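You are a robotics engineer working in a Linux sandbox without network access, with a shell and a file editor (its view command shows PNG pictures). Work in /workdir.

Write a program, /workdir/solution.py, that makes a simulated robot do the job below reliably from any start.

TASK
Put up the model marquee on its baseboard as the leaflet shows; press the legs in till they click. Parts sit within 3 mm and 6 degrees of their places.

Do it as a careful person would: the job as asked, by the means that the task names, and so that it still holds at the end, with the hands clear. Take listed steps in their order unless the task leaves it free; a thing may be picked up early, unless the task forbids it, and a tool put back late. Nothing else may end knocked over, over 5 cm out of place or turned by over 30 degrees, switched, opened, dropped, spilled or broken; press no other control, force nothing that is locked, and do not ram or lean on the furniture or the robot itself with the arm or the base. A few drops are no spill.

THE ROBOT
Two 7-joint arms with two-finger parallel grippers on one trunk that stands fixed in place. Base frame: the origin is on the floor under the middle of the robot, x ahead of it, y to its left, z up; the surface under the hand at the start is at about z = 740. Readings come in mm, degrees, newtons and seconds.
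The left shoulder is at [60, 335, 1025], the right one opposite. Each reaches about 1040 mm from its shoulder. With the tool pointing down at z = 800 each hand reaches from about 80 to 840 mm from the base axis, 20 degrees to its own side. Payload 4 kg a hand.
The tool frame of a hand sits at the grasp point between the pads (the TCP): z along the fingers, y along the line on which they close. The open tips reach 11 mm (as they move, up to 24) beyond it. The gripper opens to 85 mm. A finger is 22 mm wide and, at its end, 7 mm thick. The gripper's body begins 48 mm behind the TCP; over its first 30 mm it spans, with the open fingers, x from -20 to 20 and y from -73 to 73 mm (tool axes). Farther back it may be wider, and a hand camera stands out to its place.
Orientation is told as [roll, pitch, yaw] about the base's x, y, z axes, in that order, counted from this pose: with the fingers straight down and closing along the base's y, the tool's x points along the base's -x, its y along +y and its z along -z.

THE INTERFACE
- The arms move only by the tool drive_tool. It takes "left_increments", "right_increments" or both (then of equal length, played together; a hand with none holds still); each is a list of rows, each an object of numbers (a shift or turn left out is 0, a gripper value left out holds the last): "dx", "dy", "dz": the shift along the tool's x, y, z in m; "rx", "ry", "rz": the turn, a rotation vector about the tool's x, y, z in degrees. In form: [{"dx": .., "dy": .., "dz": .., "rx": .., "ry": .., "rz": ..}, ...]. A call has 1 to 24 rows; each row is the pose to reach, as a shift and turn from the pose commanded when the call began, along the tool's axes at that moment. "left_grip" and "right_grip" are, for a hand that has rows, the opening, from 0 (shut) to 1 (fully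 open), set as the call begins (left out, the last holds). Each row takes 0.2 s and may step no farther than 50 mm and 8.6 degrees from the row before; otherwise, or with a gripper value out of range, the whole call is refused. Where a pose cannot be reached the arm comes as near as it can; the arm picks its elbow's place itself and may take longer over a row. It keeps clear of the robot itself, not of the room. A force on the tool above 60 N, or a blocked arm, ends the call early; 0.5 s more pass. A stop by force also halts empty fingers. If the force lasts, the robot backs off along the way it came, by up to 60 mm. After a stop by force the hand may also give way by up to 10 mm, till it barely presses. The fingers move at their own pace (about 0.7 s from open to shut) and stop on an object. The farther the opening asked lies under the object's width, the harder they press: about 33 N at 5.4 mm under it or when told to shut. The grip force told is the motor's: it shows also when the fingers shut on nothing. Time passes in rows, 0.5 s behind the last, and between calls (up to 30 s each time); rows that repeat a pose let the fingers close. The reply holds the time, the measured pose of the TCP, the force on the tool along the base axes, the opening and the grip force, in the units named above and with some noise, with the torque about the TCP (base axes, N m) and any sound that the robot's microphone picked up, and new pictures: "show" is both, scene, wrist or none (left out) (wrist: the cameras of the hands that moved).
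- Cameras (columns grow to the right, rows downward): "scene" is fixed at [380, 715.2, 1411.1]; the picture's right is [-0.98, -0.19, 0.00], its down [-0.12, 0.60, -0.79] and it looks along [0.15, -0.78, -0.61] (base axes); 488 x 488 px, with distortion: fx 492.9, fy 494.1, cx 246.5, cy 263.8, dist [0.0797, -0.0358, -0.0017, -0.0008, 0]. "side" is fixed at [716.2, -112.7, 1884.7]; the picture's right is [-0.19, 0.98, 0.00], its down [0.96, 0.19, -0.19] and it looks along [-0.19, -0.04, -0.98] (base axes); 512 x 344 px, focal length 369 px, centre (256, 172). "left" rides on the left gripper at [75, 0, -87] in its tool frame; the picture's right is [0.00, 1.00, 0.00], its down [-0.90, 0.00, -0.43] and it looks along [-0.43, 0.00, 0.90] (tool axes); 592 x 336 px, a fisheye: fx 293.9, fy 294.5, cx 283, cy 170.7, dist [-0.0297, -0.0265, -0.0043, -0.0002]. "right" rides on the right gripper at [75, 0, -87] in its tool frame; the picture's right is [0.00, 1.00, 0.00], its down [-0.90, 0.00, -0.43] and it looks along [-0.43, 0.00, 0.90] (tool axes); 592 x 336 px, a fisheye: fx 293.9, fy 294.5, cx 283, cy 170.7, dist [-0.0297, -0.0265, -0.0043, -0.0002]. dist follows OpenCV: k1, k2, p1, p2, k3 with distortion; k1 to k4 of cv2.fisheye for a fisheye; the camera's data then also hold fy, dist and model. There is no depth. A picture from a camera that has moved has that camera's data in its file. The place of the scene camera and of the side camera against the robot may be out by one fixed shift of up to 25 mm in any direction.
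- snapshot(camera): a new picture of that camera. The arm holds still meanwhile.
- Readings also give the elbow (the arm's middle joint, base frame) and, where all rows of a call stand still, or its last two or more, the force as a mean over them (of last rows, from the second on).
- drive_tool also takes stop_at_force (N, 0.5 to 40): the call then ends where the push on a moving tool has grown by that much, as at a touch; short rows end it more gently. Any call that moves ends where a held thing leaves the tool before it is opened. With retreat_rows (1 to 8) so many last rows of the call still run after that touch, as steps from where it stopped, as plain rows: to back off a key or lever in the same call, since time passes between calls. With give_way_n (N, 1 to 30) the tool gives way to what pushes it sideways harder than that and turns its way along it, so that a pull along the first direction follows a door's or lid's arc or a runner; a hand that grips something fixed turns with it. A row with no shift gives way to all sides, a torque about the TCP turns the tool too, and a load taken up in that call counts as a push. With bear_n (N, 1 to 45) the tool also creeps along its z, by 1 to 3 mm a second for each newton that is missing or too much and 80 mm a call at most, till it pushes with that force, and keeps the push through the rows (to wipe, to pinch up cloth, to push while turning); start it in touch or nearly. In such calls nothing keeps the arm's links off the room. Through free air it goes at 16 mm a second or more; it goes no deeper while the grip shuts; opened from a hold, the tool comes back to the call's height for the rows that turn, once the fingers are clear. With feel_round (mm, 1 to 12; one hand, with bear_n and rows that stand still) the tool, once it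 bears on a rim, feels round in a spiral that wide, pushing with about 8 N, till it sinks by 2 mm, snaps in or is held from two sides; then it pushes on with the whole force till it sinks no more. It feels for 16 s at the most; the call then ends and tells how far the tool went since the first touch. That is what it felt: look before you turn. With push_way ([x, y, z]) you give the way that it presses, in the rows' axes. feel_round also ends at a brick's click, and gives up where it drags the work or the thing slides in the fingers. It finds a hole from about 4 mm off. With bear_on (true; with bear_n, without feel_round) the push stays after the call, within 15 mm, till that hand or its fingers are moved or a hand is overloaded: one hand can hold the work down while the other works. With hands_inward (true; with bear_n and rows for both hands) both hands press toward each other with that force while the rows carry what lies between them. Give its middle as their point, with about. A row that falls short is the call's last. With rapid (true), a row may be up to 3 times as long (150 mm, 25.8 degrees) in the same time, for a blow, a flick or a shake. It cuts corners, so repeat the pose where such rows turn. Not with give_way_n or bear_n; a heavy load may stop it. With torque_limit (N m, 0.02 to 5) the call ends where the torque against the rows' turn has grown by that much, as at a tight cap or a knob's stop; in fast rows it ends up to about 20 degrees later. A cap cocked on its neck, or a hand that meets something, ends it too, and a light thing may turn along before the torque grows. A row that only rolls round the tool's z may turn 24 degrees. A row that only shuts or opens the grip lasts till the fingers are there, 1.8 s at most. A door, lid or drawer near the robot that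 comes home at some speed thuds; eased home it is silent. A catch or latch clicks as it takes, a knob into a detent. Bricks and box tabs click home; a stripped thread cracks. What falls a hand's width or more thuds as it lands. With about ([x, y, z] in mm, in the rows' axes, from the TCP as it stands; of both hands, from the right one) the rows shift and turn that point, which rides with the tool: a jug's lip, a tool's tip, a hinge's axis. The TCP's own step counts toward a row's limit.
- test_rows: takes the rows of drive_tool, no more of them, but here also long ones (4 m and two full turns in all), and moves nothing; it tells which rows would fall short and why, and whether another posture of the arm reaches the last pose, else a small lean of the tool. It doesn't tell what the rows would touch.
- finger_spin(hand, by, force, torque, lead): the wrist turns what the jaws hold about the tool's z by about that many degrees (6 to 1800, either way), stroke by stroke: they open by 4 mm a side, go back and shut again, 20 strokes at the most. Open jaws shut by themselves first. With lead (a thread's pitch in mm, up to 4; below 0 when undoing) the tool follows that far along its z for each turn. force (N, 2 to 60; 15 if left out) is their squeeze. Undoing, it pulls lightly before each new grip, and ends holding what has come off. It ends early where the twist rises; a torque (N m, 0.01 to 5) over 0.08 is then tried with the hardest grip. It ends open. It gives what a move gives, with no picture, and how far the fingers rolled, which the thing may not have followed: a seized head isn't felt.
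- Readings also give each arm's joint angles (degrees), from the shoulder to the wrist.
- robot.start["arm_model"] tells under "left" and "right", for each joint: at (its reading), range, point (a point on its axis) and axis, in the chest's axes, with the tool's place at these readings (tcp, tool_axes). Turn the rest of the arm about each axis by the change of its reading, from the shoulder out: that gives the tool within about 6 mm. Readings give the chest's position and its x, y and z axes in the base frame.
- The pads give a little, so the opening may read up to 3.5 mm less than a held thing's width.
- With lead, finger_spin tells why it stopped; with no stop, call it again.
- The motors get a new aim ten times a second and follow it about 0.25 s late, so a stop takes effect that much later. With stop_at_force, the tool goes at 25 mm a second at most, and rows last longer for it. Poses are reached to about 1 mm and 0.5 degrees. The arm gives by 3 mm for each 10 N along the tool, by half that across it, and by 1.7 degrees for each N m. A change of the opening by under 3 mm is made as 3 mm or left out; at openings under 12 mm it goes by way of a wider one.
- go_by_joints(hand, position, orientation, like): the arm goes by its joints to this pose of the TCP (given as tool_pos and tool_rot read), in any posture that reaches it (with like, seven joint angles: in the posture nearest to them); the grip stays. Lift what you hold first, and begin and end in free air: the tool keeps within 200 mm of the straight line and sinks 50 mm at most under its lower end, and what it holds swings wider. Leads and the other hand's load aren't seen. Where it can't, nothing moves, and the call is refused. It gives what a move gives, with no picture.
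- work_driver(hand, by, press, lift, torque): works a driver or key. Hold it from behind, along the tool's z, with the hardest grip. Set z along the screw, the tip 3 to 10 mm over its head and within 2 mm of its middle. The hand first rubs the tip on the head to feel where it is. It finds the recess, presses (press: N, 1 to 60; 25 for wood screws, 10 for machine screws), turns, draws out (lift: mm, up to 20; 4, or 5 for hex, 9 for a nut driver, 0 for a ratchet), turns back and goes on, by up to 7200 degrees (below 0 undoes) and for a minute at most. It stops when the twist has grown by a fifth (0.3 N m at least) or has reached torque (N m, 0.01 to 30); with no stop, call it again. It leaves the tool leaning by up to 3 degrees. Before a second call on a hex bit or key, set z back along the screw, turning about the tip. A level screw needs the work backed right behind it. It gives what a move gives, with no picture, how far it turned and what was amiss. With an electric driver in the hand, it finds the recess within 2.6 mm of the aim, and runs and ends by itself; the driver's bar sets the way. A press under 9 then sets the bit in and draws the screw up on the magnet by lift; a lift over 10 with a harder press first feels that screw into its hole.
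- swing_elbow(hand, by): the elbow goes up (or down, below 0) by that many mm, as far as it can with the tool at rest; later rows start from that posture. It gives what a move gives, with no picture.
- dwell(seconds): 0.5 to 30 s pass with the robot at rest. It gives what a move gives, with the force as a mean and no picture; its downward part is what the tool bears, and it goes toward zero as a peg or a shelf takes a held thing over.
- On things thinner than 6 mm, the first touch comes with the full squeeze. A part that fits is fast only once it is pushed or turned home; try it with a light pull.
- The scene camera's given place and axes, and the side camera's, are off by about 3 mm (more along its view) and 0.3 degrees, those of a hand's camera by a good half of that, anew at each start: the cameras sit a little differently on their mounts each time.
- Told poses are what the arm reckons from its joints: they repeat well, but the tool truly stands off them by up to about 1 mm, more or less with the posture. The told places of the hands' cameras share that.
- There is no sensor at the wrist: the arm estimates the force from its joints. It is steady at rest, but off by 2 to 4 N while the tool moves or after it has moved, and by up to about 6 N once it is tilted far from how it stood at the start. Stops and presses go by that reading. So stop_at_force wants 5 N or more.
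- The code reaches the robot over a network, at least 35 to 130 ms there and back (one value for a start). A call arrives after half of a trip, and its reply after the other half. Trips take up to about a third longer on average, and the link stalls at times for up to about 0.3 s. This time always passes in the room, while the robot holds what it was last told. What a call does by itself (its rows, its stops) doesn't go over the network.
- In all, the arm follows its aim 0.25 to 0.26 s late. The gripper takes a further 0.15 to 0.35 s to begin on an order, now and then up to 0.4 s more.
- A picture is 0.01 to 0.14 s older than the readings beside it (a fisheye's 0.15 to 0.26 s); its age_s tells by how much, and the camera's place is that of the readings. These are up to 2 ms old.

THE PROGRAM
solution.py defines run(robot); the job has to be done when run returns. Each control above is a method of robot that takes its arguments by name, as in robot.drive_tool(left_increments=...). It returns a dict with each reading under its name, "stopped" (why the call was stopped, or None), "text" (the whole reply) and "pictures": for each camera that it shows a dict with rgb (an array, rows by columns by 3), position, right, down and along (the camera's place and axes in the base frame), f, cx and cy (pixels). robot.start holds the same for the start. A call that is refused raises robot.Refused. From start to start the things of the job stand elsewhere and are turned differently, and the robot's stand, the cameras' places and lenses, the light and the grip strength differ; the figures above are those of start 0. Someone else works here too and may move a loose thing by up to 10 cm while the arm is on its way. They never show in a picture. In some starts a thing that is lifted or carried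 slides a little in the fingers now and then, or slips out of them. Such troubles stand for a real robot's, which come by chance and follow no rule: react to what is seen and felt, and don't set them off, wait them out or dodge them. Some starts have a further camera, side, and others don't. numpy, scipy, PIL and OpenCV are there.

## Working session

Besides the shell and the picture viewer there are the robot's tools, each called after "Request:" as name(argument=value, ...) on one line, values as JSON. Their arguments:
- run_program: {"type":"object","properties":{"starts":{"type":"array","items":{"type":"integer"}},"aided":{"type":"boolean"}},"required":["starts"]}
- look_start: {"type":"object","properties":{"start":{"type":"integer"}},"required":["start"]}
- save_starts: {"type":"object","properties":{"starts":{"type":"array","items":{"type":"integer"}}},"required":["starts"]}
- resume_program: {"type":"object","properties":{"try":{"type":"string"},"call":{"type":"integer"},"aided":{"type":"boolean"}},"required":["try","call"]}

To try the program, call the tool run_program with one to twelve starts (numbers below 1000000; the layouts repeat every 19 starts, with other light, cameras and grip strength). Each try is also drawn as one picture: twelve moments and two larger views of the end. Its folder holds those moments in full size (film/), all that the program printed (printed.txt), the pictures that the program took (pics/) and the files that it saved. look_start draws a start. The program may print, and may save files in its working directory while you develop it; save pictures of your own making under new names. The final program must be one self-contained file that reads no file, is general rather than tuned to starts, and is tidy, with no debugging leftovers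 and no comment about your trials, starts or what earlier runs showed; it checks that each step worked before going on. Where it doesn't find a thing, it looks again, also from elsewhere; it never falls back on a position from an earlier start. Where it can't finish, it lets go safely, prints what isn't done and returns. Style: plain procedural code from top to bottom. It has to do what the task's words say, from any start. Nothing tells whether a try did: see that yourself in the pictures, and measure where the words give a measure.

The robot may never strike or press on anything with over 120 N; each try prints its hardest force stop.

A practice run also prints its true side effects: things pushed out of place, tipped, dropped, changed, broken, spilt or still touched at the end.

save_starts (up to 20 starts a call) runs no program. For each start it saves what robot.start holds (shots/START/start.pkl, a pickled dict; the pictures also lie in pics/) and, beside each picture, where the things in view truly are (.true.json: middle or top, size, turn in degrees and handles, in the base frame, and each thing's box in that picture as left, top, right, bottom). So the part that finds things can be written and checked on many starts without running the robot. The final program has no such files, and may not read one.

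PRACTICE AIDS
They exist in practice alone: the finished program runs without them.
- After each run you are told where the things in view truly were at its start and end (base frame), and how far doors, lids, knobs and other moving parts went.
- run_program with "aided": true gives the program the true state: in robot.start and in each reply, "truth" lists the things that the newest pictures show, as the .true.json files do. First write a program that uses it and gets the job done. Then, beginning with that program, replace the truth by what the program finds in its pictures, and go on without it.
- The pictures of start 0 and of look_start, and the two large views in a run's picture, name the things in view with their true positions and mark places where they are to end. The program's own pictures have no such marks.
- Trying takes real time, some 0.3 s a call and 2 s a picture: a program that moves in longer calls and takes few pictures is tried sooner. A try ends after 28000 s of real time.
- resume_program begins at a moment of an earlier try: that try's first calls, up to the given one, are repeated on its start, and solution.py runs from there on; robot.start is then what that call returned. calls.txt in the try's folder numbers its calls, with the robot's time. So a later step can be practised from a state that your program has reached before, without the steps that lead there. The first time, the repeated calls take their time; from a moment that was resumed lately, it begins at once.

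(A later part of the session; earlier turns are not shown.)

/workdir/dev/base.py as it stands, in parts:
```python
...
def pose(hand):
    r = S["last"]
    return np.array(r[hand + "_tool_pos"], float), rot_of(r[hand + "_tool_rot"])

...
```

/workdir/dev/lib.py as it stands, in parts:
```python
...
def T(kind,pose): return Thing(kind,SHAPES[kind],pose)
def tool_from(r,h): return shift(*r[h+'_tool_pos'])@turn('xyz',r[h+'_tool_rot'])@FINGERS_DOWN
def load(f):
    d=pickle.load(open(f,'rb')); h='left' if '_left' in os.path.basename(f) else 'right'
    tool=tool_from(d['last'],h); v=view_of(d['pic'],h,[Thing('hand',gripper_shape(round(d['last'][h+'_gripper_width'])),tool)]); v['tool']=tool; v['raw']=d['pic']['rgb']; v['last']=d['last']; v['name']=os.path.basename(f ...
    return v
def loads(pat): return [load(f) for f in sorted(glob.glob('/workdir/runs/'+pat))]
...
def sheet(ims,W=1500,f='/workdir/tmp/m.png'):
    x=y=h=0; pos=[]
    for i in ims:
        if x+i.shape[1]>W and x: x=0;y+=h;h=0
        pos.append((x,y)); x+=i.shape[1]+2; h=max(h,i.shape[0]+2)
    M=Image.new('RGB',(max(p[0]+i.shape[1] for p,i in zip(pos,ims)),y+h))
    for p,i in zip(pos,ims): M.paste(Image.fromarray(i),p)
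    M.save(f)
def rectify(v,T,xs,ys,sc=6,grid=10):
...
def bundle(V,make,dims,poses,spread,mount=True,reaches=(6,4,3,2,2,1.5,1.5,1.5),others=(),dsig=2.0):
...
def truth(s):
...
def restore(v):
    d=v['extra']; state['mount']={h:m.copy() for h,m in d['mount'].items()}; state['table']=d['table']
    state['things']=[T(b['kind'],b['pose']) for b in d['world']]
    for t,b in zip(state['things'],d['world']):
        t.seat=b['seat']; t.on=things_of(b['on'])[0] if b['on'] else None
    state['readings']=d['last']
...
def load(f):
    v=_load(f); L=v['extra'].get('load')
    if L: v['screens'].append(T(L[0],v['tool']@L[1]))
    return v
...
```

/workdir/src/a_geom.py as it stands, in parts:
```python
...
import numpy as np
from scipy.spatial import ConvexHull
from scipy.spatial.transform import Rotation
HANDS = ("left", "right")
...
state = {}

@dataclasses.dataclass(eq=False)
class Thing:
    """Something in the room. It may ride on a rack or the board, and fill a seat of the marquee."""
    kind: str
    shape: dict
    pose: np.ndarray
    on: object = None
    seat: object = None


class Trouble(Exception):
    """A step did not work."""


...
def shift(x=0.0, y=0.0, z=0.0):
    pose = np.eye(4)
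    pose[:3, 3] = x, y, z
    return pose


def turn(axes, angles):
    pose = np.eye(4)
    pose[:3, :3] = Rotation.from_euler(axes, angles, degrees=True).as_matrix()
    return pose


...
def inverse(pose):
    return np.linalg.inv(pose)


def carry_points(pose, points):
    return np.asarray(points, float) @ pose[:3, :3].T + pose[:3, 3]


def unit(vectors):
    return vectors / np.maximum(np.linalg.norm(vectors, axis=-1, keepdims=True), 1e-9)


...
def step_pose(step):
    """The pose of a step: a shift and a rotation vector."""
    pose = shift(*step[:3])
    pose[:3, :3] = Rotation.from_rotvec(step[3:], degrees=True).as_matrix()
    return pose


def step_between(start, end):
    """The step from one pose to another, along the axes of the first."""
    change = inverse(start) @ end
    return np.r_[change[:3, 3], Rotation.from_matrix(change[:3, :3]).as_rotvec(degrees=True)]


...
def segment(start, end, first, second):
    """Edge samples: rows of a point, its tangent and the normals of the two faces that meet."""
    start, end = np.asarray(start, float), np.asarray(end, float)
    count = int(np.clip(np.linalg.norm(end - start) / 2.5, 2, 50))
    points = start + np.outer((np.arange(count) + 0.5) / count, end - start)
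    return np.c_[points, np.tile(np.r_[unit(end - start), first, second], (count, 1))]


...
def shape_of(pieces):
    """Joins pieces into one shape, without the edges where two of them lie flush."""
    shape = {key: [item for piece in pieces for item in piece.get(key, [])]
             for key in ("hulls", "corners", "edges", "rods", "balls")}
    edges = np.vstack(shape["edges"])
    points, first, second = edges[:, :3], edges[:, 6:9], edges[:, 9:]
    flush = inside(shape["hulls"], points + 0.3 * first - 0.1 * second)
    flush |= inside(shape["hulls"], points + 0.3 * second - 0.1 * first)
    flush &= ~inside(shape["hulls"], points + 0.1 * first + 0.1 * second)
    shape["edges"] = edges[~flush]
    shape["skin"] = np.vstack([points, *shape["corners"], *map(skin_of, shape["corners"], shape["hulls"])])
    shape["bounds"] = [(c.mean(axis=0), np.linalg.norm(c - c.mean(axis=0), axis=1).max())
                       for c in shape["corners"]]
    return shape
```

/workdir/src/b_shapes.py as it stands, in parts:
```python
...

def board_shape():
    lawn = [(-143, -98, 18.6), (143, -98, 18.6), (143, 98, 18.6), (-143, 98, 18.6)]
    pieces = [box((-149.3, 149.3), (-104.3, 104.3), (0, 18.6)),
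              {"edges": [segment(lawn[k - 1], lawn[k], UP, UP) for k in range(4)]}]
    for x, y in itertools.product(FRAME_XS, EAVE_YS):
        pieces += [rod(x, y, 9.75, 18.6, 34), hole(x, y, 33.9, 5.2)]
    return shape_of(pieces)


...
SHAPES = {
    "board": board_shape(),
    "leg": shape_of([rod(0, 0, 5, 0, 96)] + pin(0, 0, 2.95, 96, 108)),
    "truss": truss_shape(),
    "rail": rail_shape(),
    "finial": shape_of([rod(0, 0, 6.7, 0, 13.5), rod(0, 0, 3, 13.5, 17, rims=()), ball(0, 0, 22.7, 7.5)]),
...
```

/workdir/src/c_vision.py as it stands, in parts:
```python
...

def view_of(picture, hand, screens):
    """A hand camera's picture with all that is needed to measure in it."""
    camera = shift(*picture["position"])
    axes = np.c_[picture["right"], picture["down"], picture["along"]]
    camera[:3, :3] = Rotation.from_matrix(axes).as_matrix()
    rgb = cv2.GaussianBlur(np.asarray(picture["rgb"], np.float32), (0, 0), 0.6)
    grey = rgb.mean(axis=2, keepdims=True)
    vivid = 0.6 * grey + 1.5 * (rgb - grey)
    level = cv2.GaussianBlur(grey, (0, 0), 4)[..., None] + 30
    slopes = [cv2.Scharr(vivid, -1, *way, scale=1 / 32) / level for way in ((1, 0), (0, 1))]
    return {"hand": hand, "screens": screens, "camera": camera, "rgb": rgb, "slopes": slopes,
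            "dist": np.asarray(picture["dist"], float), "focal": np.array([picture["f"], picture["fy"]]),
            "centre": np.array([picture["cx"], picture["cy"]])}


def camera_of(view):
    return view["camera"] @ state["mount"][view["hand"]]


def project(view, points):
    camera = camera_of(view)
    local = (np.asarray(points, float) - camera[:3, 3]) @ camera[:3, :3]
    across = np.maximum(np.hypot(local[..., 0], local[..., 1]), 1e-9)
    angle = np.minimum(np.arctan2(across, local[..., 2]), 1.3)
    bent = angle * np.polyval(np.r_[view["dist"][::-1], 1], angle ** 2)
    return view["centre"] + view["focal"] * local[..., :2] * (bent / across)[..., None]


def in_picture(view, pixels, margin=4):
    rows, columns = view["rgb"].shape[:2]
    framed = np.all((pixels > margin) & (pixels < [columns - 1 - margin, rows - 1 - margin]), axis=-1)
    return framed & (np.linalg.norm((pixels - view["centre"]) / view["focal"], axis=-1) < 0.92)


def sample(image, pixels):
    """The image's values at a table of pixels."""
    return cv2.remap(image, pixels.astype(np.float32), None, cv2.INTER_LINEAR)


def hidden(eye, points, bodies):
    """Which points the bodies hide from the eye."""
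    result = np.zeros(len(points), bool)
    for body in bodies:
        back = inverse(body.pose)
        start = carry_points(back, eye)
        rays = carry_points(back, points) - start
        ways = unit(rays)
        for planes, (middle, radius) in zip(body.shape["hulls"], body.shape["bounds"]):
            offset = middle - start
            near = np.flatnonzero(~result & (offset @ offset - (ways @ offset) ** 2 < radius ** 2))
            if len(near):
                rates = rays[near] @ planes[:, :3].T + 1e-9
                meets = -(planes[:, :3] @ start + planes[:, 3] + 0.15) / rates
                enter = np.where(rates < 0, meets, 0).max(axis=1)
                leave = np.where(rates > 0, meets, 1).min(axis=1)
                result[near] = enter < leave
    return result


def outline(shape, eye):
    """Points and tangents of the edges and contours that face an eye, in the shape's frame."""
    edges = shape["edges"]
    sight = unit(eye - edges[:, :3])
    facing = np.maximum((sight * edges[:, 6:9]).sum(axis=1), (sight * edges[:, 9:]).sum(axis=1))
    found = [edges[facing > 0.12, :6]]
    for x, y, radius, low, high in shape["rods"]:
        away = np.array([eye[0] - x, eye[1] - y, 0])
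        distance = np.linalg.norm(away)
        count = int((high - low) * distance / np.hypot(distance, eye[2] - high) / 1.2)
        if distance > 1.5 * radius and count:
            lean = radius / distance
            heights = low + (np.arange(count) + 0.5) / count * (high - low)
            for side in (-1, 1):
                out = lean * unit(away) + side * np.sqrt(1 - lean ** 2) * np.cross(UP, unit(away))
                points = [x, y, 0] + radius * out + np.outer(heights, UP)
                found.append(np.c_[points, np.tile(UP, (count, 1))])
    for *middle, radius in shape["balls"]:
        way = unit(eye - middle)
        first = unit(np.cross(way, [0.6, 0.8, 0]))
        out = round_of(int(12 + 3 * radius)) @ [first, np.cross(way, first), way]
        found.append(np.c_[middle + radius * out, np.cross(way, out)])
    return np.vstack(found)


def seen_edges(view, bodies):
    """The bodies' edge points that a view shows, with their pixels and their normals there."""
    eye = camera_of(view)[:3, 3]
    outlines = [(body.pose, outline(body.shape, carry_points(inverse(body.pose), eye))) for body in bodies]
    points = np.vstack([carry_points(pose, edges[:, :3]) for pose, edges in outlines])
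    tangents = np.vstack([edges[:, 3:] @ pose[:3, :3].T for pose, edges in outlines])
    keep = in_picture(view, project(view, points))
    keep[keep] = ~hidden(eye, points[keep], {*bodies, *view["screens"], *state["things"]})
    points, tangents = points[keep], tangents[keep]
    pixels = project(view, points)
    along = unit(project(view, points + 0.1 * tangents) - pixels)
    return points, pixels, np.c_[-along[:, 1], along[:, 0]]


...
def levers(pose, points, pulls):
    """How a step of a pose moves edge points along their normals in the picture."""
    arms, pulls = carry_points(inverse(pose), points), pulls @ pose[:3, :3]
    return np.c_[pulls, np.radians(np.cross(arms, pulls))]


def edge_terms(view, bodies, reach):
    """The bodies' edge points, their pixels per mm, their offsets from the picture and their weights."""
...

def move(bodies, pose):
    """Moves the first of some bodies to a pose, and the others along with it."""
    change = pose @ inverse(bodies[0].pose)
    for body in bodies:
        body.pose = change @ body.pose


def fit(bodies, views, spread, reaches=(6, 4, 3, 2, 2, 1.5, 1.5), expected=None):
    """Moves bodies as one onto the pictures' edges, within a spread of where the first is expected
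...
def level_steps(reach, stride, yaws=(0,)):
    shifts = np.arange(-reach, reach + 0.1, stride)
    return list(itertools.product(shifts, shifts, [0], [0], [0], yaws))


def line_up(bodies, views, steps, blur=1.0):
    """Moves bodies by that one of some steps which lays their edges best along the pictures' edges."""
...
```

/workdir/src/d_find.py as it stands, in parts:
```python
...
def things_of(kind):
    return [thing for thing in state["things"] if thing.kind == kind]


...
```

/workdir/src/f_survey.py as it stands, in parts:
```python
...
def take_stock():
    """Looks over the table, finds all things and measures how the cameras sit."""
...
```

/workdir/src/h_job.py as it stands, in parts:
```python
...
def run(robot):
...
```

```bash
cd /workdir; python3 - <<'E'
p='src/c_vision.py'; s=open(p).read()
s=s.replace("result[near] = enter < leave","result[near] = (0 < enter) & (enter < leave)")
open(p,'w').write(s)
E
cd dev; cat > c1.py <<'E'
from lib import *
import inspect
out={}
for s in (0,1,3,4,6,9,10,11,12,13,16,18):
    V=loads(f'008_start{s}/s*look_at-take_stock.pkl'); restore(V[0]); state['mount']={h:np.eye(4) for h in HANDS}
    b,=things_of('board'); P=truth(s)['board'][0]; b.pose=P
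    line_up([b],V,level_steps(2,1,(-.5,0,.5)))
    state['things'].remove(b)
    bundle(V,lambda **k:SHAPES['board'],{},[b.pose],(5,5,1e-3,1e-4,1e-4,2),reaches=(5,4,3,2,2,1.5,1.5,1.5))
    out[s]={h:state['mount'][h].copy() for h in HANDS}
pickle.dump(out,open('mounts8.pkl','wb'))
E
python3 c1.py | grep mount | sed 's/array//g' | cut -c1-105; python3 - <<'E'
from lib import *
M=pickle.load(open('mounts8.pkl','rb')); acc={1:[],-1:[]}; one=None
for s in M:
    V=loads(f'008_start{s}/s*look_at-take_stock.pkl'); state['mount']=M[s]
    for v in V:
        for side in (1,-1):
            acc[side].append(rectify(v,v['tool']@shift(0,side*42.6,0)@turn('x',90),(-25,25),(-40,25),10,0))
ims=[]
for side in (1,-1):
    im=(255*(np.mean(acc[side],0)/255)**0.7).astype(np.uint8)
    for x in range(-20,21,10):
        for z in range(-30,21,10): cv2.drawMarker(im,((x+25)*10,(25-z)*10),(255,0,255) if x or z else (0,0,255),cv2.MARKER_CROSS,7)
    ims.append(im)
ims.append(cv2.resize((255*(V[0]['raw'][195:336,90:210]/255)**0.7).astype(np.uint8),None,fx=4,fy=4,interpolation=cv2.INTER_CUBIC))
sheet(ims)
E
```

```text
mount [([ 0.52, -0.63, -3.35,  0.  ,  0.18,  0.01]), ([-0.1 ,  0.44,  2.17, -0.25,  0.12,  0.16])] [0.15 
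mount [([-1.55,  1.21, -1.6 , -0.1 ,  0.25, -0.19]), ([-2.34, -1.2 , -3.25, -0.55,  0.54, -0.4 ])] [0.14 
mount [([ 2.38, -1.12, -0.74,  0.17,  0.08, -0.02]), ([ 0.18, -1.08,  0.1 , -0.29,  0.08, -0.04])] [0.15 
mount [([ 0.83,  0.45, -2.18, -0.13,  0.04, -0.  ]), ([-0.25, -0.25, -1.92, -0.21,  0.19, -0.21])] [0.13 
mount [([ 0.92,  0.56, -3.46, -0.26, -0.03, -0.06]), ([-0.52,  0.24,  0.49,  0.01,  0.09, -0.08])] [0.24 
mount [([ 0.27,  2.06, -0.63,  0.08, -0.04, -0.08]), ([ 0.51, -0.79,  1.21, -0.1 , -0.03, -0.16])] [0.14 
mount [([ 0.  , -0.38, -0.1 , -0.09,  0.15, -0.02]), ([-1.31,  0.58, -0.53,  0.04,  0.13,  0.01])] [0.15 
mount [([-0.19, -0.19,  2.77, -0.3 ,  0.07, -0.2 ]), ([-0.91, -1.03, -2.06, -0.09,  0.25, -0.44])] [0.17 
mount [([-0.62,  0.61, -0.61, -0.2 ,  0.04, -0.29]), ([-0.6 , -0.51,  0.84, -0.16,  0.18, -0.25])] [0.16 
mount [([-1.61, -0.81, -2.59,  0.01, -0.05,  0.14]), ([-0.45, -0.81, -0.7 , -0.15, -0.08,  0.18])] [0.16 
mount [([ 0.32,  0.56, -3.91, -0.01,  0.08,  0.19]), ([ 2.15,  2.39,  1.04,  0.01,  0.02, -0.01])] [0.15 
mount [([-0.17, -1.17,  1.74, -0.07, -0.  ,  0.2 ]), ([ 0.52,  2.15, -3.81, -0.  ,  0.08, -0.11])] [0.15 
```

View /workdir/tmp/m.png

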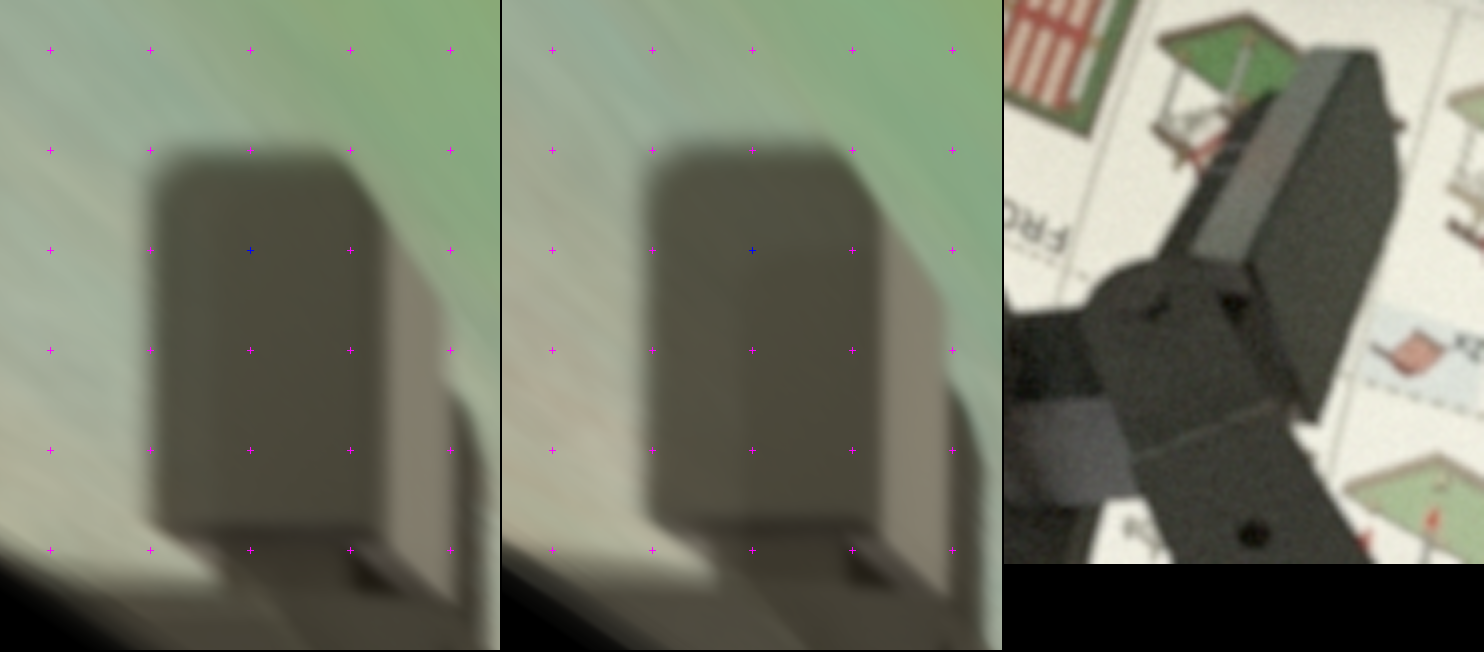

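```bash
cd /workdir/dev; cat > c2.py <<'E'
from lib import *
def pads(far=-11.5,near=11.5,tip=11.5,half=43.3,out=50):
    E=[]
    for side in (-1,1):
        n=np.array([0,-side,0.]); y=side*half
        E+=[segment((far,y,-24),(far,y,8),n,n),segment((near,y,-24),(near,y,2),n,n),segment((-8,y,tip),(6,y,tip),n,n),segment((-7,y,tip),(7,y,tip),n,n)]
    return {'edges':np.vstack(E),'hulls':[],'bounds':[],'rods':[],'balls':[],'corners':[]}
SH=pads()
R=[]
for s in (0,1,3,4,6,9,10,11,12,13,16,18):
    V=loads(f'008_start{s}/s*look_at-take_stock.pkl'); restore(V[0]); state['mount']={h:np.eye(4) for h in HANDS}
    things=state['things']; b,=things_of('board'); things.remove(b)
    def padfit(h):
        state['things']=[]
        W=[dict(v,camera=inverse(v['tool'])@v['camera'],screens=[]) for v in V if v['hand']==h]
        p=Thing('p',SH,np.eye(4)); line_up([p],W,list(itertools.product(*[np.arange(-6,6.1,1)]*3,[0],[0],[0])),1.5)
        sh=fit([p],W,(3,3,3,1e-3,1e-3,1e-3),reaches=(4,3,2,2))
        state['things']=things
        return p,W,sh
    for h in HANDS:
        p,W,sh=padfit(h); C=W[0]['camera']; state['mount'][h]=inverse(C)@inverse(p.pose)@C
    b.pose=truth(s)['board'][0]
    line_up([b],V,level_steps(3,1,(-.5,0,.5)))
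    import io,contextlib
    with contextlib.redirect_stdout(io.StringIO()):
        B=bundle(V,lambda **k:SHAPES['board'],{},[b.pose],(5,5,1e-3,1e-4,1e-4,2),reaches=(3,3,2,2,1.5,1.5,1.5))
    shares=[round(fit([T('board',B[0].pose)],[v],[1e-3]*6,(1.5,)),2) for v in V]
    for h in HANDS:
        p,W,sh=padfit(h); R.append(p.pose[:3,3])
        print(s,h[0],step_between(np.eye(4),state['mount'][h]),'pad',p.pose[:3,3],round(sh,2),np.array(shares) if h=='left' else '')
print(np.mean(R,0),np.std(R,0))
E
python3 c2.py
```

```text
0 l [ 0.51 -0.66 -3.37 -0.    0.18  0.  ] pad [-0.08  0.29  0.74] 0.52 [0.66 0.34 0.66 0.61 0.75 0.48 0.49 0.61 0.58 0.62]
0 r [-0.26  0.46  2.17 -0.25  0.15  0.16] pad [ 0.09 -0.03 -0.54] 0.35 
1 l [-1.38  1.36 -1.62 -0.08  0.18 -0.02] pad [0.15 0.1  0.34] 0.42 [0.56 0.49 0.74 0.64 0.74 0.64 0.53 0.67 0.61 0.79]
1 r [ 0.74  2.22  2.66 -0.24  0.27 -0.08] pad [ 0.05 -0.17  0.08] 0.53 
3 l [ 2.33 -1.12 -0.74  0.17  0.1  -0.03] pad [ 0.13 -0.04  0.18] 0.47 [0.61 0.37 0.66 0.58 0.7  0.67 0.63 0.68 0.69 0.66]
3 r [ 0.08 -1.12  0.1  -0.29  0.1  -0.05] pad [ 0.89  0.19 -0.06] 0.32 
4 l [ 0.82  0.46 -2.18 -0.13  0.04 -0.  ] pad [0.41 0.27 0.63] 0.48 [0.57 0.64 0.75 0.62 0.69 0.69 0.56 0.62 0.66 0.81]
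4 r [-0.25 -0.25 -1.93 -0.21  0.19 -0.21] pad [0.06 0.08 1.02] 0.37 
6 l [ 2.75  2.61 -3.34 -0.03 -0.19 -0.38] pad [-0.79  1.87  0.21] 0.41 [0.76 0.58 0.75 0.59 0.69 0.56 0.26 0.39 0.51 0.37]
6 r [-0.86  0.3   0.53  0.01  0.23 -0.38] pad [-0.03  0.22 -0.39] 0.34 
9 l [ 0.58  2.67 -0.5   0.16 -0.04 -0.19] pad [-0.34  0.22  0.18] 0.44 [0.66 0.62 0.71 0.67 0.73 0.5  0.42 0.59 0.63 0.72]
9 r [-1.    2.97  3.96 -0.22  0.11 -0.15] pad [0.02 0.14 0.05] 0.4 
10 l [ 0.02 -0.37 -0.1  -0.09  0.15 -0.02] pad [ 0.06 -0.14  0.39] 0.4 [0.58 0.47 0.72 0.51 0.7  0.71 0.58 0.72 0.74 0.51]
10 r [-1.32  0.54 -0.53  0.03  0.13  0.01] pad [-0.69  0.23 -1.1 ] 0.28 
11 l [-0.23 -0.17  2.78 -0.29  0.08 -0.2 ] pad [ 0.24 -0.06  0.65] 0.36 [0.64 0.56 0.63 0.43 0.75 0.56 0.46 0.5  0.58 0.59]
11 r [-0.95 -1.04 -2.07 -0.09  0.25 -0.44] pad [0.16 0.22 0.51] 0.48 
12 l [-0.66  0.59 -0.61 -0.2   0.05 -0.29] pad [-0.05  0.73 -0.58] 0.47 [0.54 0.55 0.73 0.43 0.73 0.65 0.44 0.65 0.69 0.7 ]
12 r [-0.57 -0.48  0.85 -0.16  0.18 -0.25] pad [0.46 0.3  0.8 ] 0.38 
13 l [-1.61 -0.82 -2.6   0.01 -0.05  0.14] pad [ 0.12 -0.1   0.02] 0.42 [0.78 0.54 0.77 0.66 0.82 0.57 0.46 0.58 0.59 0.65]
13 r [-0.46 -0.81 -0.7  -0.15 -0.08  0.18] pad [0.26 0.15 0.45] 0.52 
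16 l [ 0.34  0.6  -3.93 -0.    0.07  0.2 ] pad [0.12 0.39 0.1 ] 0.39 [0.5  0.49 0.67 0.65 0.62 0.55 0.58 0.68 0.64 0.62]
16 r [ 2.2   2.19  1.29 -0.04  0.03  0.01] pad [-0.29 -0.08  0.07] 0.47 
18 l [-0.16 -1.17  1.74 -0.07 -0.    0.21] pad [0.26 0.09 0.04] 0.41 [0.59 0.51 0.53 0.52 0.65 0.74 0.6  0.69 0.67 0.74]
18 r [ 0.56  2.23 -3.81  0.01  0.07 -0.1 ] pad [ 0.16  0.22 -0.57] 0.39 
[0.06 0.21 0.14] [0.34 0.4  0.49]
```

```bash
cd /workdir/dev; cat >> lib.py <<'E'
NAMES={'model baseboard':'board','roof truss':'truss','roof rail':'rail','ball finial':'finial','striped roof bay':'bay','marquee leg':'leg'}
MID={'leg':54,'truss':42,'rail':5,'finial':15,'bay':40,'board':17}
def true_near(d,kind,pose):
    c=carry_points(pose,[0,0,MID[kind]]); L=[t for t in (d['truth'] or []) if NAMES.get(t['name'])==kind]
    if not L: return None,None
    t=min(L,key=lambda t:np.linalg.norm(np.array(t['centre'])-c)); return t,np.array(t['centre'])-c
E
cat > h1.py <<'E'
from lib import *
ims=[]
for f in sorted(glob.glob(f'../runs/{sys.argv[1]}/s*_put*.pkl')):
    d=pickle.load(open(f,'rb'))
    if not d['load']: continue
    h='left' if '_left' in f else 'right'; tool=tool_from(d['last'],h); P=tool@d['load'][1]
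    t,e=true_near(d,d['load'][0],P)
    if t and np.linalg.norm(e)<40 and (np.linalg.norm(e[:2])>1.8 or abs(e[2])>3 or t['tilt']>0):
        print(f[8:-12],d['load'][0],e,'tool',e@tool[:3,:3],'tilt',t['tilt'],t['foot_top_z'])
E
python3 h1.py '00[78]_*'; grep -B4 -A3 "short 15.1" ../runs/008_start10/dbg.txt;  grep -B4 -A3 "short 14.2" ../runs/008_start6/dbg.txt; grep -E "load 0\.[01]" ../runs/008_start{1,3,6,10,11,12,13,18}/dbg.txt | cut -c9-
```

```text
007_start5/s0043_left leg [ 0.42 -0.15  0.3 ] tool [ 0.14 -0.42 -0.3 ] tilt 1 [798.0, 907.0]
007_start5/s0134_left truss [ 1.44 -0.06 -0.58] tool [-1.32 -0.02  0.82] tilt 1 [891.0, 976.0]
007_start7/s0135_right truss [-0.58 -0.27 -0.96] tool [ 0.88 -0.24  0.7 ] tilt 1 [890.0, 976.0]
007_start7/s0178_left rail [ 0.74 -0.33  0.94] tool [-0.53  0.73 -0.86] tilt 1 [919.0, 933.0]
007_start7/s0223_left finial [ 1.19  2.5  -0.91] tool [-2.49 -0.64  1.37] tilt 0 [959.0, 989.0]
007_start7/s0251_right finial [-0.66  0.88 -0.27] tool [-1.02 -0.21  0.45] tilt 1 [961.0, 991.0]
008_start10/s0147_left truss [-1.78  0.35  0.63] tool [ 1.38  0.6  -1.18] tilt 0 [890.0, 974.0]
008_start10/s0203_right rail [-0.2  -0.01  0.93] tool [-0.19  0.19 -0.92] tilt 1 [962.0, 973.0]
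008_start10/s0251_right finial [ 0.13 -1.83  1.74] tool [ 1.48 -0.33 -2.02] tilt 1 [964.0, 994.0]
008_start11/s0106_right leg [-0.19 -0.48 -0.2 ] tool [-0.31 -0.42  0.21] tilt 1 [798.0, 906.0]
008_start12/s0090_left leg [-0.38 -1.27  2.45] tool [ 1.33 -0.19 -2.44] tilt 1 [801.0, 909.0]
008_start12/s0192_right rail [ 0.11 -2.13  0.87] tool [-1.94 -0.07 -1.22] tilt 0 [922.0, 933.0]
008_start12/s0223_right finial [-0.62 -2.13  2.12] tool [-1.64  0.87 -2.44] tilt 0 [963.0, 994.0]
008_start12/s0238_right finial [ 0.96 -1.75  1.41] tool [-1.84  0.8  -1.4 ] tilt 0 [963.0, 994.0]
008_start13/s0109_right leg [-0.46  0.49  1.05] tool [ 0.64 -0.16 -1.07] tilt 1 [801.0, 909.0]
008_start13/s0139_right truss [-0.1   0.74  0.61] tool [-0.11  0.74 -0.61] tilt 1 [891.0, 976.0]
008_start13/s0152_right truss [-0.03  0.27 -0.11] tool [0.07 0.27 0.09] tilt 1 [890.0, 975.0]
008_start13/s0191_right rail [-0.8  -0.32  0.09] tool [-0.33 -0.8  -0.09] tilt 1 [921.0, 933.0]
008_start13/s0217_right finial [-0.54 -0.66  0.25] tool [-0.46 -0.68 -0.33] tilt 1 [962.0, 992.0]
008_start18/s0133_left truss [-0.14 -0.35 -1.14] tool [ 0.61 -0.3   0.99] tilt 1 [890.0, 974.0]
008_start18/s0159_left truss [-0.2   0.25 -0.62] tool [0.12 0.3  0.62] tilt 1 [889.0, 974.0]
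008_start18/s0173_left rail [-0.48 -1.24 -4.34] tool [-1.07 -0.77  4.34] tilt 4 [909.0, 937.0]
008_start18/s0235_left finial [-2.29  0.14  0.73] tool [ 1.91  0.14 -1.47] tilt 0 [963.0, 993.0]
008_start3/s0073_left leg [-1.41  1.64  1.65] tool [-1.42 -0.55 -2.25] tilt 0 [799.0, 907.0]
008_start3/s0134_left truss [ 0.88 -0.2   0.51] tool [-1.02 -0.13 -0.17] tilt 1 [890.0, 974.0]
008_start3/s0204_left rail [-0.37  0.57  1.14] tool [ 0.34 -0.42 -1.22] tilt 1 [960.0, 974.0]
008_start3/s0234_left finial [-0.55  0.45  1.15] tool [-0.44  0.31 -1.23] tilt 1 [962.0, 993.0]
008_start3/s0248_left finial [0.36 0.29 1.43] tool [ 0.39 -0.45 -1.38] tilt 1 [962.0, 992.0]
008_start6/s0074_left leg [-2.01  1.61  1.49] tool [-1.15  1.34 -2.39] tilt 0 [799.0, 907.0]
008_start6/s0136_left truss [ -1.14  -0.02 -12.61] tool [ 7.29  0.05 10.35] tilt 2 [873.0, 962.0]
008_start6/s0150_left truss [-0.13 -0.44  2.19] tool [-0.22 -0.44 -2.18] tilt 1 [889.0, 974.0]
008_start6/s0163_left truss [-0.03 -0.84  0.68] tool [ 0.1  -0.84 -0.67] tilt 1 [887.0, 972.0]
008_start6/s0194_right rail [0.53 0.16 1.59] tool [-0.1  -0.53 -1.59] tilt 1 [922.0, 935.0]
008_start6/s0253_right finial [ 0.44 -0.85  3.13] tool [-0.21  0.61 -3.21] tilt 1 [964.0, 995.0]
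008_start9/s0043_left leg [-1.74  1.39 -1.24] tool [-2.51  0.23  0.41] tilt 0 [799.0, 907.0]
008_start9/s0091_right leg [ 0.56 -2.25  0.14] tool [-2.31 -0.07 -0.16] tilt 0 [800.0, 908.0]
008_start9/s0105_right leg [ 0.89 -2.28 -0.59] tool [-2.44  0.24  0.57] tilt 0 [798.0, 906.0]
008_start9/s0119_right leg [-0.07 -2.27 -0.89] tool [-2.27 -0.1   0.87] tilt 1 [798.0, 906.0]
008_start9/s0133_right truss [ 3.37  0.1  -0.42] tool [-2.72  0.06  2.03] tilt 1 [891.0, 975.0]
008_start9/s0148_right truss [ 3.4  -0.06 -0.32] tool [-2.79 -0.11  1.97] tilt 0 [894.0, 978.0]
008_start9/s0162_right truss [3.3  0.13 0.75] tool [-3.02  0.09  1.54] tilt 0 [894.0, 978.0]
008_start9/s0178_right rail [-0.27  1.92  0.33] tool [-1.95  0.22  0.04] tilt 1 [921.0, 934.0]
008_start9/s0194_right rail [ 0.58 -2.65 -1.28] tool [-2.68  0.47  1.26] tilt 1 [921.0, 934.0]
008_start9/s0208_right rail [-0.25  2.43 -0.8 ] tool [-2.42  0.15  0.84] tilt 1 [961.0, 974.0]
008_start9/s0222_right finial [-0.87 -1.25 -0.12] tool [-1.51  0.2  -0.16] tilt 1 [965.0, 995.0]
008_start9/s0236_right finial [-0.14 -1.52 -0.43] tool [-1.57  0.19  0.15] tilt 1 [964.0, 994.0]
008_start9/s0251_right finial [ 0.14 -2.    0.  ] tool [-1.93  0.56 -0.01] tilt 0 [963.0, 994.0]
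008_start9/s0265_right bay [ 0.45 -1.97 -1.  ] tool [-2.14  0.34  0.62] tilt 0 [927.0, 1008.0]
008_start9/s0279_right bay [ 0.82 -2.78 -0.32] tool [-2.83  0.64  0.31] tilt 1 [926.0, 1008.0]
[68] locate leg 0.6 0.31 [ 0.02  0.    0.01  0.   -0.02 -0.  ]
[70] close 0.36 [-0.11 -0.14 -0.07  0.    0.    0.  ]
[74] board 0.6 [0.03 0.24 0.49] load 0.21 [ 0.26 -0.12  0.15 -0.13 -0.1  -0.08] 9.6
[75] off [ 0.24  0.13  0.62 -0.23 -0.17  0.18]
[76] short 15.1 [-0.8  1.3  0.3] stopped in row 8 
[77] short 14.3 [-1.4  2.1 -1. ] stopped in row 8 
[80] placed 0.35 [ 0.11 -0.26  0.01  0.07 -0.14  0.  ]
[80] ===== 3 leg left 0
[129] locate truss 0.56 0.68 [-0.53  0.13  0.04  0.19  0.02 -0.05]
[132] close 0.66 [ 0.84  0.51 -0.47 -0.02 -0.01 -0.08]
[136] board 0.55 [1.19 0.06 0.46] load 0.23 [ 0.1   0.31 -0.18  0.17 -0.1   0.29] 12.0
[137] off [-0.86 -0.17  0.16  0.18 -0.19 -0.07]
[138] short 14.2 [0.4 0.  1.8] stopped in row 6 
[139] short 14.1 [ 0.5 -0.1  1.7] stopped in row 6 
[142] placed 0.59 [-0.12 -0.63 -0.38  0.09  0.01 -0.12]
[142] ===== 7 truss left 10
008_start1/dbg.txt:[42] board 0.67 [-0.31 -0.79 -0.6 ] load 0.17 [-0.19 -0.08 -0.09 -0.25  0.18 -0.09] 9.6
008_start6/dbg.txt:[44] board 0.77 [ 1.78 -0.76  0.44] load 0.15 [ 0.06  0.06  0.08 -0.35  0.04 -0.  ] 9.6
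008_start6/dbg.txt:[74] board 0.74 [-1.36 -1.17  1.06] load 0.17 [-0.35  0.63 -0.21  0.21  0.18  0.12] 9.9
008_start6/dbg.txt:[90] board 0.42 [ 1.04  2.81 -0.91] load 0.17 [ 0.21 -0.03  0.01 -0.22 -0.12  0.  ] 9.9
008_start6/dbg.txt:[120] board 0.56 [-0.98 -0.53 -0.76] load 0.16 [-0.16  0.1  -0.14 -0.28  0.02 -0.05] 9.6
```

```bash
cd /workdir; rm -rf runs/00[5-6]_* ; python3 - <<'E'
p='src/a_geom.py'; s=open(p).read()
s=s.replace('from scipy.spatial import ConvexHull','from scipy.ndimage import gaussian_filter\nfrom scipy.spatial import ConvexHull')
s=s.replace('''class Trouble(Exception):''','''@dataclasses.dataclass(eq=False)
class Grasp:
    """The tool's pose on a part, and the part's width between the pads. A firm one is fit for building."""
    pose: np.ndarray
    width: float
    opening: int
    firm: bool
    cost: float


class Trouble(Exception):''')
s=s.replace('''    shape["bounds"] =''','''    shape["middle"] = (shape["skin"].min(axis=0) + shape["skin"].max(axis=0)) / 2
    shape["bounds"] =''')
open(p,'w').write(s)

p='src/b_shapes.py'; s=open(p).read()
s=s.replace('''def board_shape():''','''def pads_shape():
    """The edges of the wide open pads, in the tool frame."""
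    edges = []
    for side in (-1, 1):
        y, face = side * 43.3, np.array([0, -side, 0])
        edges += [segment((-11.5, y, -24), (-11.5, y, 8), face, face), segment((11.5, y, -24), (11.5, y, 2), face, face),
                  segment((-8, y, 11.5), (7, y, 11.5), face, face)]
    return {"edges": np.vstack(edges), "hulls": [], "bounds": [], "rods": [], "balls": [], "middle": np.zeros(3)}


def board_shape():''')
open(p,'w').write(s)

p='src/c_vision.py'; s=open(p).read()
a=s.index('def view_of'); b=s.index('    rgb = cv2.Gauss')
s=s[:a]+'''def told_camera(picture):
    camera = shift(*picture["position"])
    camera[:3, :3] = Rotation.from_matrix(np.c_[picture["right"], picture["down"], picture["along"]]).as_matrix()
    return camera


def view_of(picture, hand, tool, screens):
    """A hand camera's picture with all that is needed to measure in it."""
'''+s[b:]
s=s.replace('"screens": screens, "camera": camera,','"tool": tool, "screens": screens,').replace('return view["camera"] @ state','return view["tool"] @ state')
a=s.index('def project'); b=s.index('def in_picture')
s=s[:a]+'''def bent(view, angles):
    return angles * np.polyval(np.r_[view["dist"][::-1], 1], angles ** 2)


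def project(view, points):
    camera = camera_of(view)
    local = (np.asarray(points, float) - camera[:3, 3]) @ camera[:3, :3]
    across = np.maximum(np.hypot(local[..., 0], local[..., 1]), 1e-9)
    radii = bent(view, np.minimum(np.arctan2(across, local[..., 2]), 1.3))
    return view["centre"] + view["focal"] * local[..., :2] * (radii / across)[..., None]


def rays_of(view):
    """The way that each pixel looks, row by row."""
    rows, columns = np.indices(view["rgb"].shape[:2]).reshape(2, -1)
    flat, table = (np.c_[columns, rows] - view["centre"]) / view["focal"], np.linspace(0, 1.3, 200)
    angles = np.interp(np.linalg.norm(flat, axis=1), bent(view, table), table)
    return np.c_[unit(flat) * np.sin(angles)[:, None], np.cos(angles)] @ camera_of(view)[:3, :3].T


'''+s[b:]
a=s.index('def hidden'); b=s.index('def outline')
s=s[:a]+'''def first_hits(eye, ways, bodies):
    """How far rays from an eye go till they meet one of some bodies, and which one that is."""
    lengths, met = np.full(len(ways), 1e4), np.full(len(ways), -1)
    for number, body in enumerate(bodies):
        start, local = carry_points(inverse(body.pose), eye), ways @ body.pose[:3, :3]
        for planes, (middle, radius) in zip(body.shape["hulls"], body.shape["bounds"]):
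            offset = middle - start
            near = np.flatnonzero((local @ offset) ** 2 > offset @ offset - radius ** 2)
            if len(near):
                rates = local[near] @ planes[:, :3].T + 1e-9
                meets = -(planes[:, :3] @ start + planes[:, 3] + 0.15) / rates
                enter = np.where(rates < 0, meets, 0).max(axis=1)
                leave = np.where(rates > 0, meets, 1e4).min(axis=1)
                hit = (0 < enter) & (enter < np.minimum(leave, lengths[near]))
                lengths[near[hit]], met[near[hit]] = enter[hit], number
    return lengths, met


'''+s[b:]
s=s.replace('''    keep[keep] = ~hidden(eye, points[keep], {*bodies, *view["screens"], *state["things"]})
''','''    sight = points[keep] - eye
    lengths, _ = first_hits(eye, unit(sight), {*bodies, *view["screens"], *state["things"]})
    keep[keep] = lengths > np.linalg.norm(sight, axis=1)
''')
a=s.index('def move(')
s=s[:a]+'''def middle_of(body):
    return carry_points(body.pose, body.shape["middle"])


def move(bodies, change):
    for body in bodies:
        body.pose = change @ body.pose


def fit(bodies, views, spread, reaches=(4, 3, 2, 1.5, 1.5), about=None):
    """Moves bodies as one onto the pictures' edges, and gives the share of their edges that these bear
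    out. The spread tells how freely they shift and turn about a pose, else about the first's middle."""
    start = now = shift(*middle_of(bodies[0])) if about is None else about
    stiffness = 1 / np.maximum(spread, 1e-3) ** 2
    for reach in reaches:
        terms = [edge_terms(view, bodies, reach) for view in views]
        points, pulls, offsets, weights = (np.concatenate(column) for column in zip(*terms))
        rows = levers(now, points, pulls)
        weighted = rows.T * weights / (0.5 * reach) ** 2
        pull = weighted @ offsets + stiffness * step_between(now, start)
        before, now = now, now @ step_pose(np.linalg.solve(weighted @ rows + np.diag(stiffness), pull))
        move(bodies, now @ inverse(before))
    return weights.sum() / (len(weights) + 5)


def steps_within(*limits, stride=1.0):
    """All steps on a grid, up to a limit for each of the three shifts and the three turns."""
    return np.array(list(itertools.product(*(np.arange(-(limit // stride), limit // stride + 1) * stride
                                             for limit in limits))))


def line_up(bodies, views, steps, about=None):
    """Moves bodies by that one of some steps which lays their edges best along the pictures' edges."""
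    about = shift(*middle_of(bodies[0])) if about is None else about
    turns, scores = Rotation.from_rotvec(steps[:, 3:], degrees=True).as_matrix(), np.zeros(len(steps))
    for view in views:
        points, _, normals = seen_edges(view, bodies)
        points, normals = points[::len(points) // 250 + 1], normals[::len(points) // 250 + 1]
        if len(points):
            du, dv = view["slopes"]
            uu, vv, uv = (du * du).sum(axis=2), (dv * dv).sum(axis=2), (du * dv).sum(axis=2)
            field = cv2.GaussianBlur(np.dstack([uu - vv, 2 * uv]) / (uu + vv + 0.07 ** 2)[..., None], (0, 0), 1)
            moved = carry_points(inverse(about), points) @ turns.transpose(0, 2, 1) + steps[:, None, :3]
            wanted = np.c_[normals[:, 0] ** 2 - normals[:, 1] ** 2, 2 * normals[:, 0] * normals[:, 1]]
            scores += (sample(field, project(view, carry_points(about, moved))) * wanted).sum(axis=(1, 2))
    if scores.max() > 0:
        move(bodies, about @ step_pose(steps[scores.argmax()]) @ inverse(about))


def calibrate_on_pads(hand, views):
    """Shifts a hand's camera so that the open pads show where they are."""
    pads = Thing("pads", pads_shape(), np.eye(4))
    views = [dict(view, tool=np.eye(4), screens=[]) for view in views if view["hand"] == hand]
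    line_up([pads], views, steps_within(7, 7, 7, 0, 0, 0))
    fit([pads], views, (3, 3, 3, 0, 0, 0), (4, 3, 2, 2))
    state["mount"][hand] = inverse(pads.pose) @ state["mount"][hand]


def calibrate_on_board(board, views):
    """Turns each camera about its pads so that the board shows in one place from all sides."""
    stiffness, pull = np.diag(np.r_[[0.3] * 6, 10, 10, 5, 0.01, 0.01, 5] ** -2), np.zeros(12)
    guess = board.pose
    for view in views:
        line_up([board], [view], steps_within(9, 9, 0, 0, 0, 2))
        share = fit([board], [view], (3, 3, 3, 0.3, 0.3, 1))
        points, pulls, _, weights = edge_terms(view, [board], 1.5)
        offsets = ((points - carry_points(guess @ inverse(board.pose), points)) * pulls).sum(axis=1)
        turns = [-levers(view["tool"], points, pulls)[:, 3:] * (hand == view["hand"]) for hand in HANDS]
        rows = np.hstack(turns + [levers(guess, points, pulls)])
        weighted = rows.T * weights * (share > 0.3) / 20
        stiffness, pull, board.pose = stiffness + weighted @ rows, pull + weighted @ offsets, guess
    answer = np.linalg.solve(stiffness, pull)
    board.pose = guess @ step_pose(answer[6:])
    for hand, angles in zip(HANDS, answer.reshape(4, 3)):
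        state["mount"][hand] = step_pose(np.r_[0, 0, 0, angles]) @ state["mount"][hand]


'''
open(p,'w').write(s)

p='dev/lib.py'; s=open(p).read()
s=s.replace("v=view_of(d['pic'],h,[Thing","v=view_of(d['pic'],h,tool,[Thing")
open(p,'w').write(s)
E
cd dev; cat > c3.py <<'E'
from lib import *
out={}
for s in (0,1,3,4,6,9,10,11,12,13,16,18)[int(sys.argv[1])::2]:
    S=loads(f'008_start{s}/s*take_stock-run.pkl'); V=loads(f'008_start{s}/s*look_at-take_stock.pkl'); restore(V[0]); t0=time.time()
    for v in S: state['mount'][v['hand']]=inverse(v['tool'])@told_camera(v['extra']['pic'])
    M0=dict(state['mount'])
    for h in HANDS: calibrate_on_pads(h,S)
    M1=dict(state['mount'])
    for h in HANDS: calibrate_on_pads(h,S+V)
    d=[(state['mount'][h]-M1[h])[:3,3] for h in HANDS]
    b,=things_of('board'); calibrate_on_board(b,V)
    for h in HANDS: calibrate_on_pads(h,S+V)
    P=b.pose; E=[]; sh=[]
    for v in V:
        sh.append(fit([b],[v],(2,2,1,.1,.1,1))); E.append(step_between(P,b.pose)); b.pose=P
    print(s,round(time.time()-t0),np.abs(d).max().round(1),(P-truth(s)['board'][0])[:3,3],'sd',np.std(E,0),'minshare',round(min(sh),2),*[step_between(M0[h],state['mount'][h])[3:] for h in HANDS])
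    pickle.dump((dict(state['mount']),P),open(f'../tmp/cal{s}.pkl','wb'))
E
export OMP_NUM_THREADS=1 OPENBLAS_NUM_THREADS=1; python3 c3.py 0 > ../tmp/a.txt 2>&1 & python3 c3.py 1; wait; cat ../tmp/a.txt
```

```text
1 5 0.1 [0.15 0.13 0.04] sd [0.16 0.15 0.2  0.08 0.05 0.04] minshare 0.61 [0.17 0.1  0.02] [-0.04  0.13  0.04]
4 4 0.3 [-0.05 -0.65  0.87] sd [0.16 0.28 0.2  0.08 0.07 0.04] minshare 0.67 [0.04 0.03 0.09] [-0.01  0.11 -0.15]
9 4 0.0 [-0.43  0.48  0.32] sd [0.06 0.3  0.14 0.07 0.07 0.03] minshare 0.59 [ 0.12 -0.11  0.04] [-0.09  0.01 -0.  ]
11 3 0.2 [0.41 0.25 0.44] sd [0.6  0.16 0.18 0.07 0.08 0.03] minshare 0.61 [-0.03 -0.17  0.06] [ 0.11  0.06 -0.15]
13 4 0.0 [ 0.5  -0.27  0.2 ] sd [0.18 0.33 0.29 0.08 0.05 0.02] minshare 0.54 [ 0.09 -0.09 -0.03] [ 0.05 -0.02  0.09]
18 4 0.1 [-0.53 -0.3  -0.12] sd [0.16 0.17 0.22 0.07 0.08 0.05] minshare 0.55 [0.15 0.09 0.09] [ 0.26  0.14 -0.21]
0 4 0.1 [-0.79 -0.73  0.24] sd [0.33 0.24 0.37 0.06 0.06 0.02] minshare 0.54 [0.08 0.2  0.08] [-0.21  0.1   0.17]
3 4 0.1 [-0.03 -0.2  -0.07] sd [0.19 0.28 0.32 0.08 0.07 0.03] minshare 0.54 [ 0.38 -0.06  0.05] [-0.09  0.11  0.06]
6 4 0.3 [-0.2   0.1   0.16] sd [0.37 0.79 0.43 0.06 0.07 0.04] minshare 0.63 [-0.11  0.03 -0.01] [ 0.02  0.07 -0.02]
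10 4 0.0 [-0.01 -0.13 -0.15] sd [0.29 0.16 0.26 0.07 0.1  0.03] minshare 0.59 [ 0.18  0.17 -0.15] [ 0.1   0.19 -0.01]
12 4 0.1 [-0.31  1.05  0.08] sd [0.38 0.61 0.6  0.09 0.08 0.02] minshare 0.59 [-0.14  0.06  0.  ] [ 0.07  0.1  -0.  ]
16 4 0.0 [ 0.03 -0.12  0.24] sd [0.36 0.26 0.22 0.08 0.06 0.03] minshare 0.61 [0.09 0.17 0.16] [-0.04  0.14 -0.04]
```

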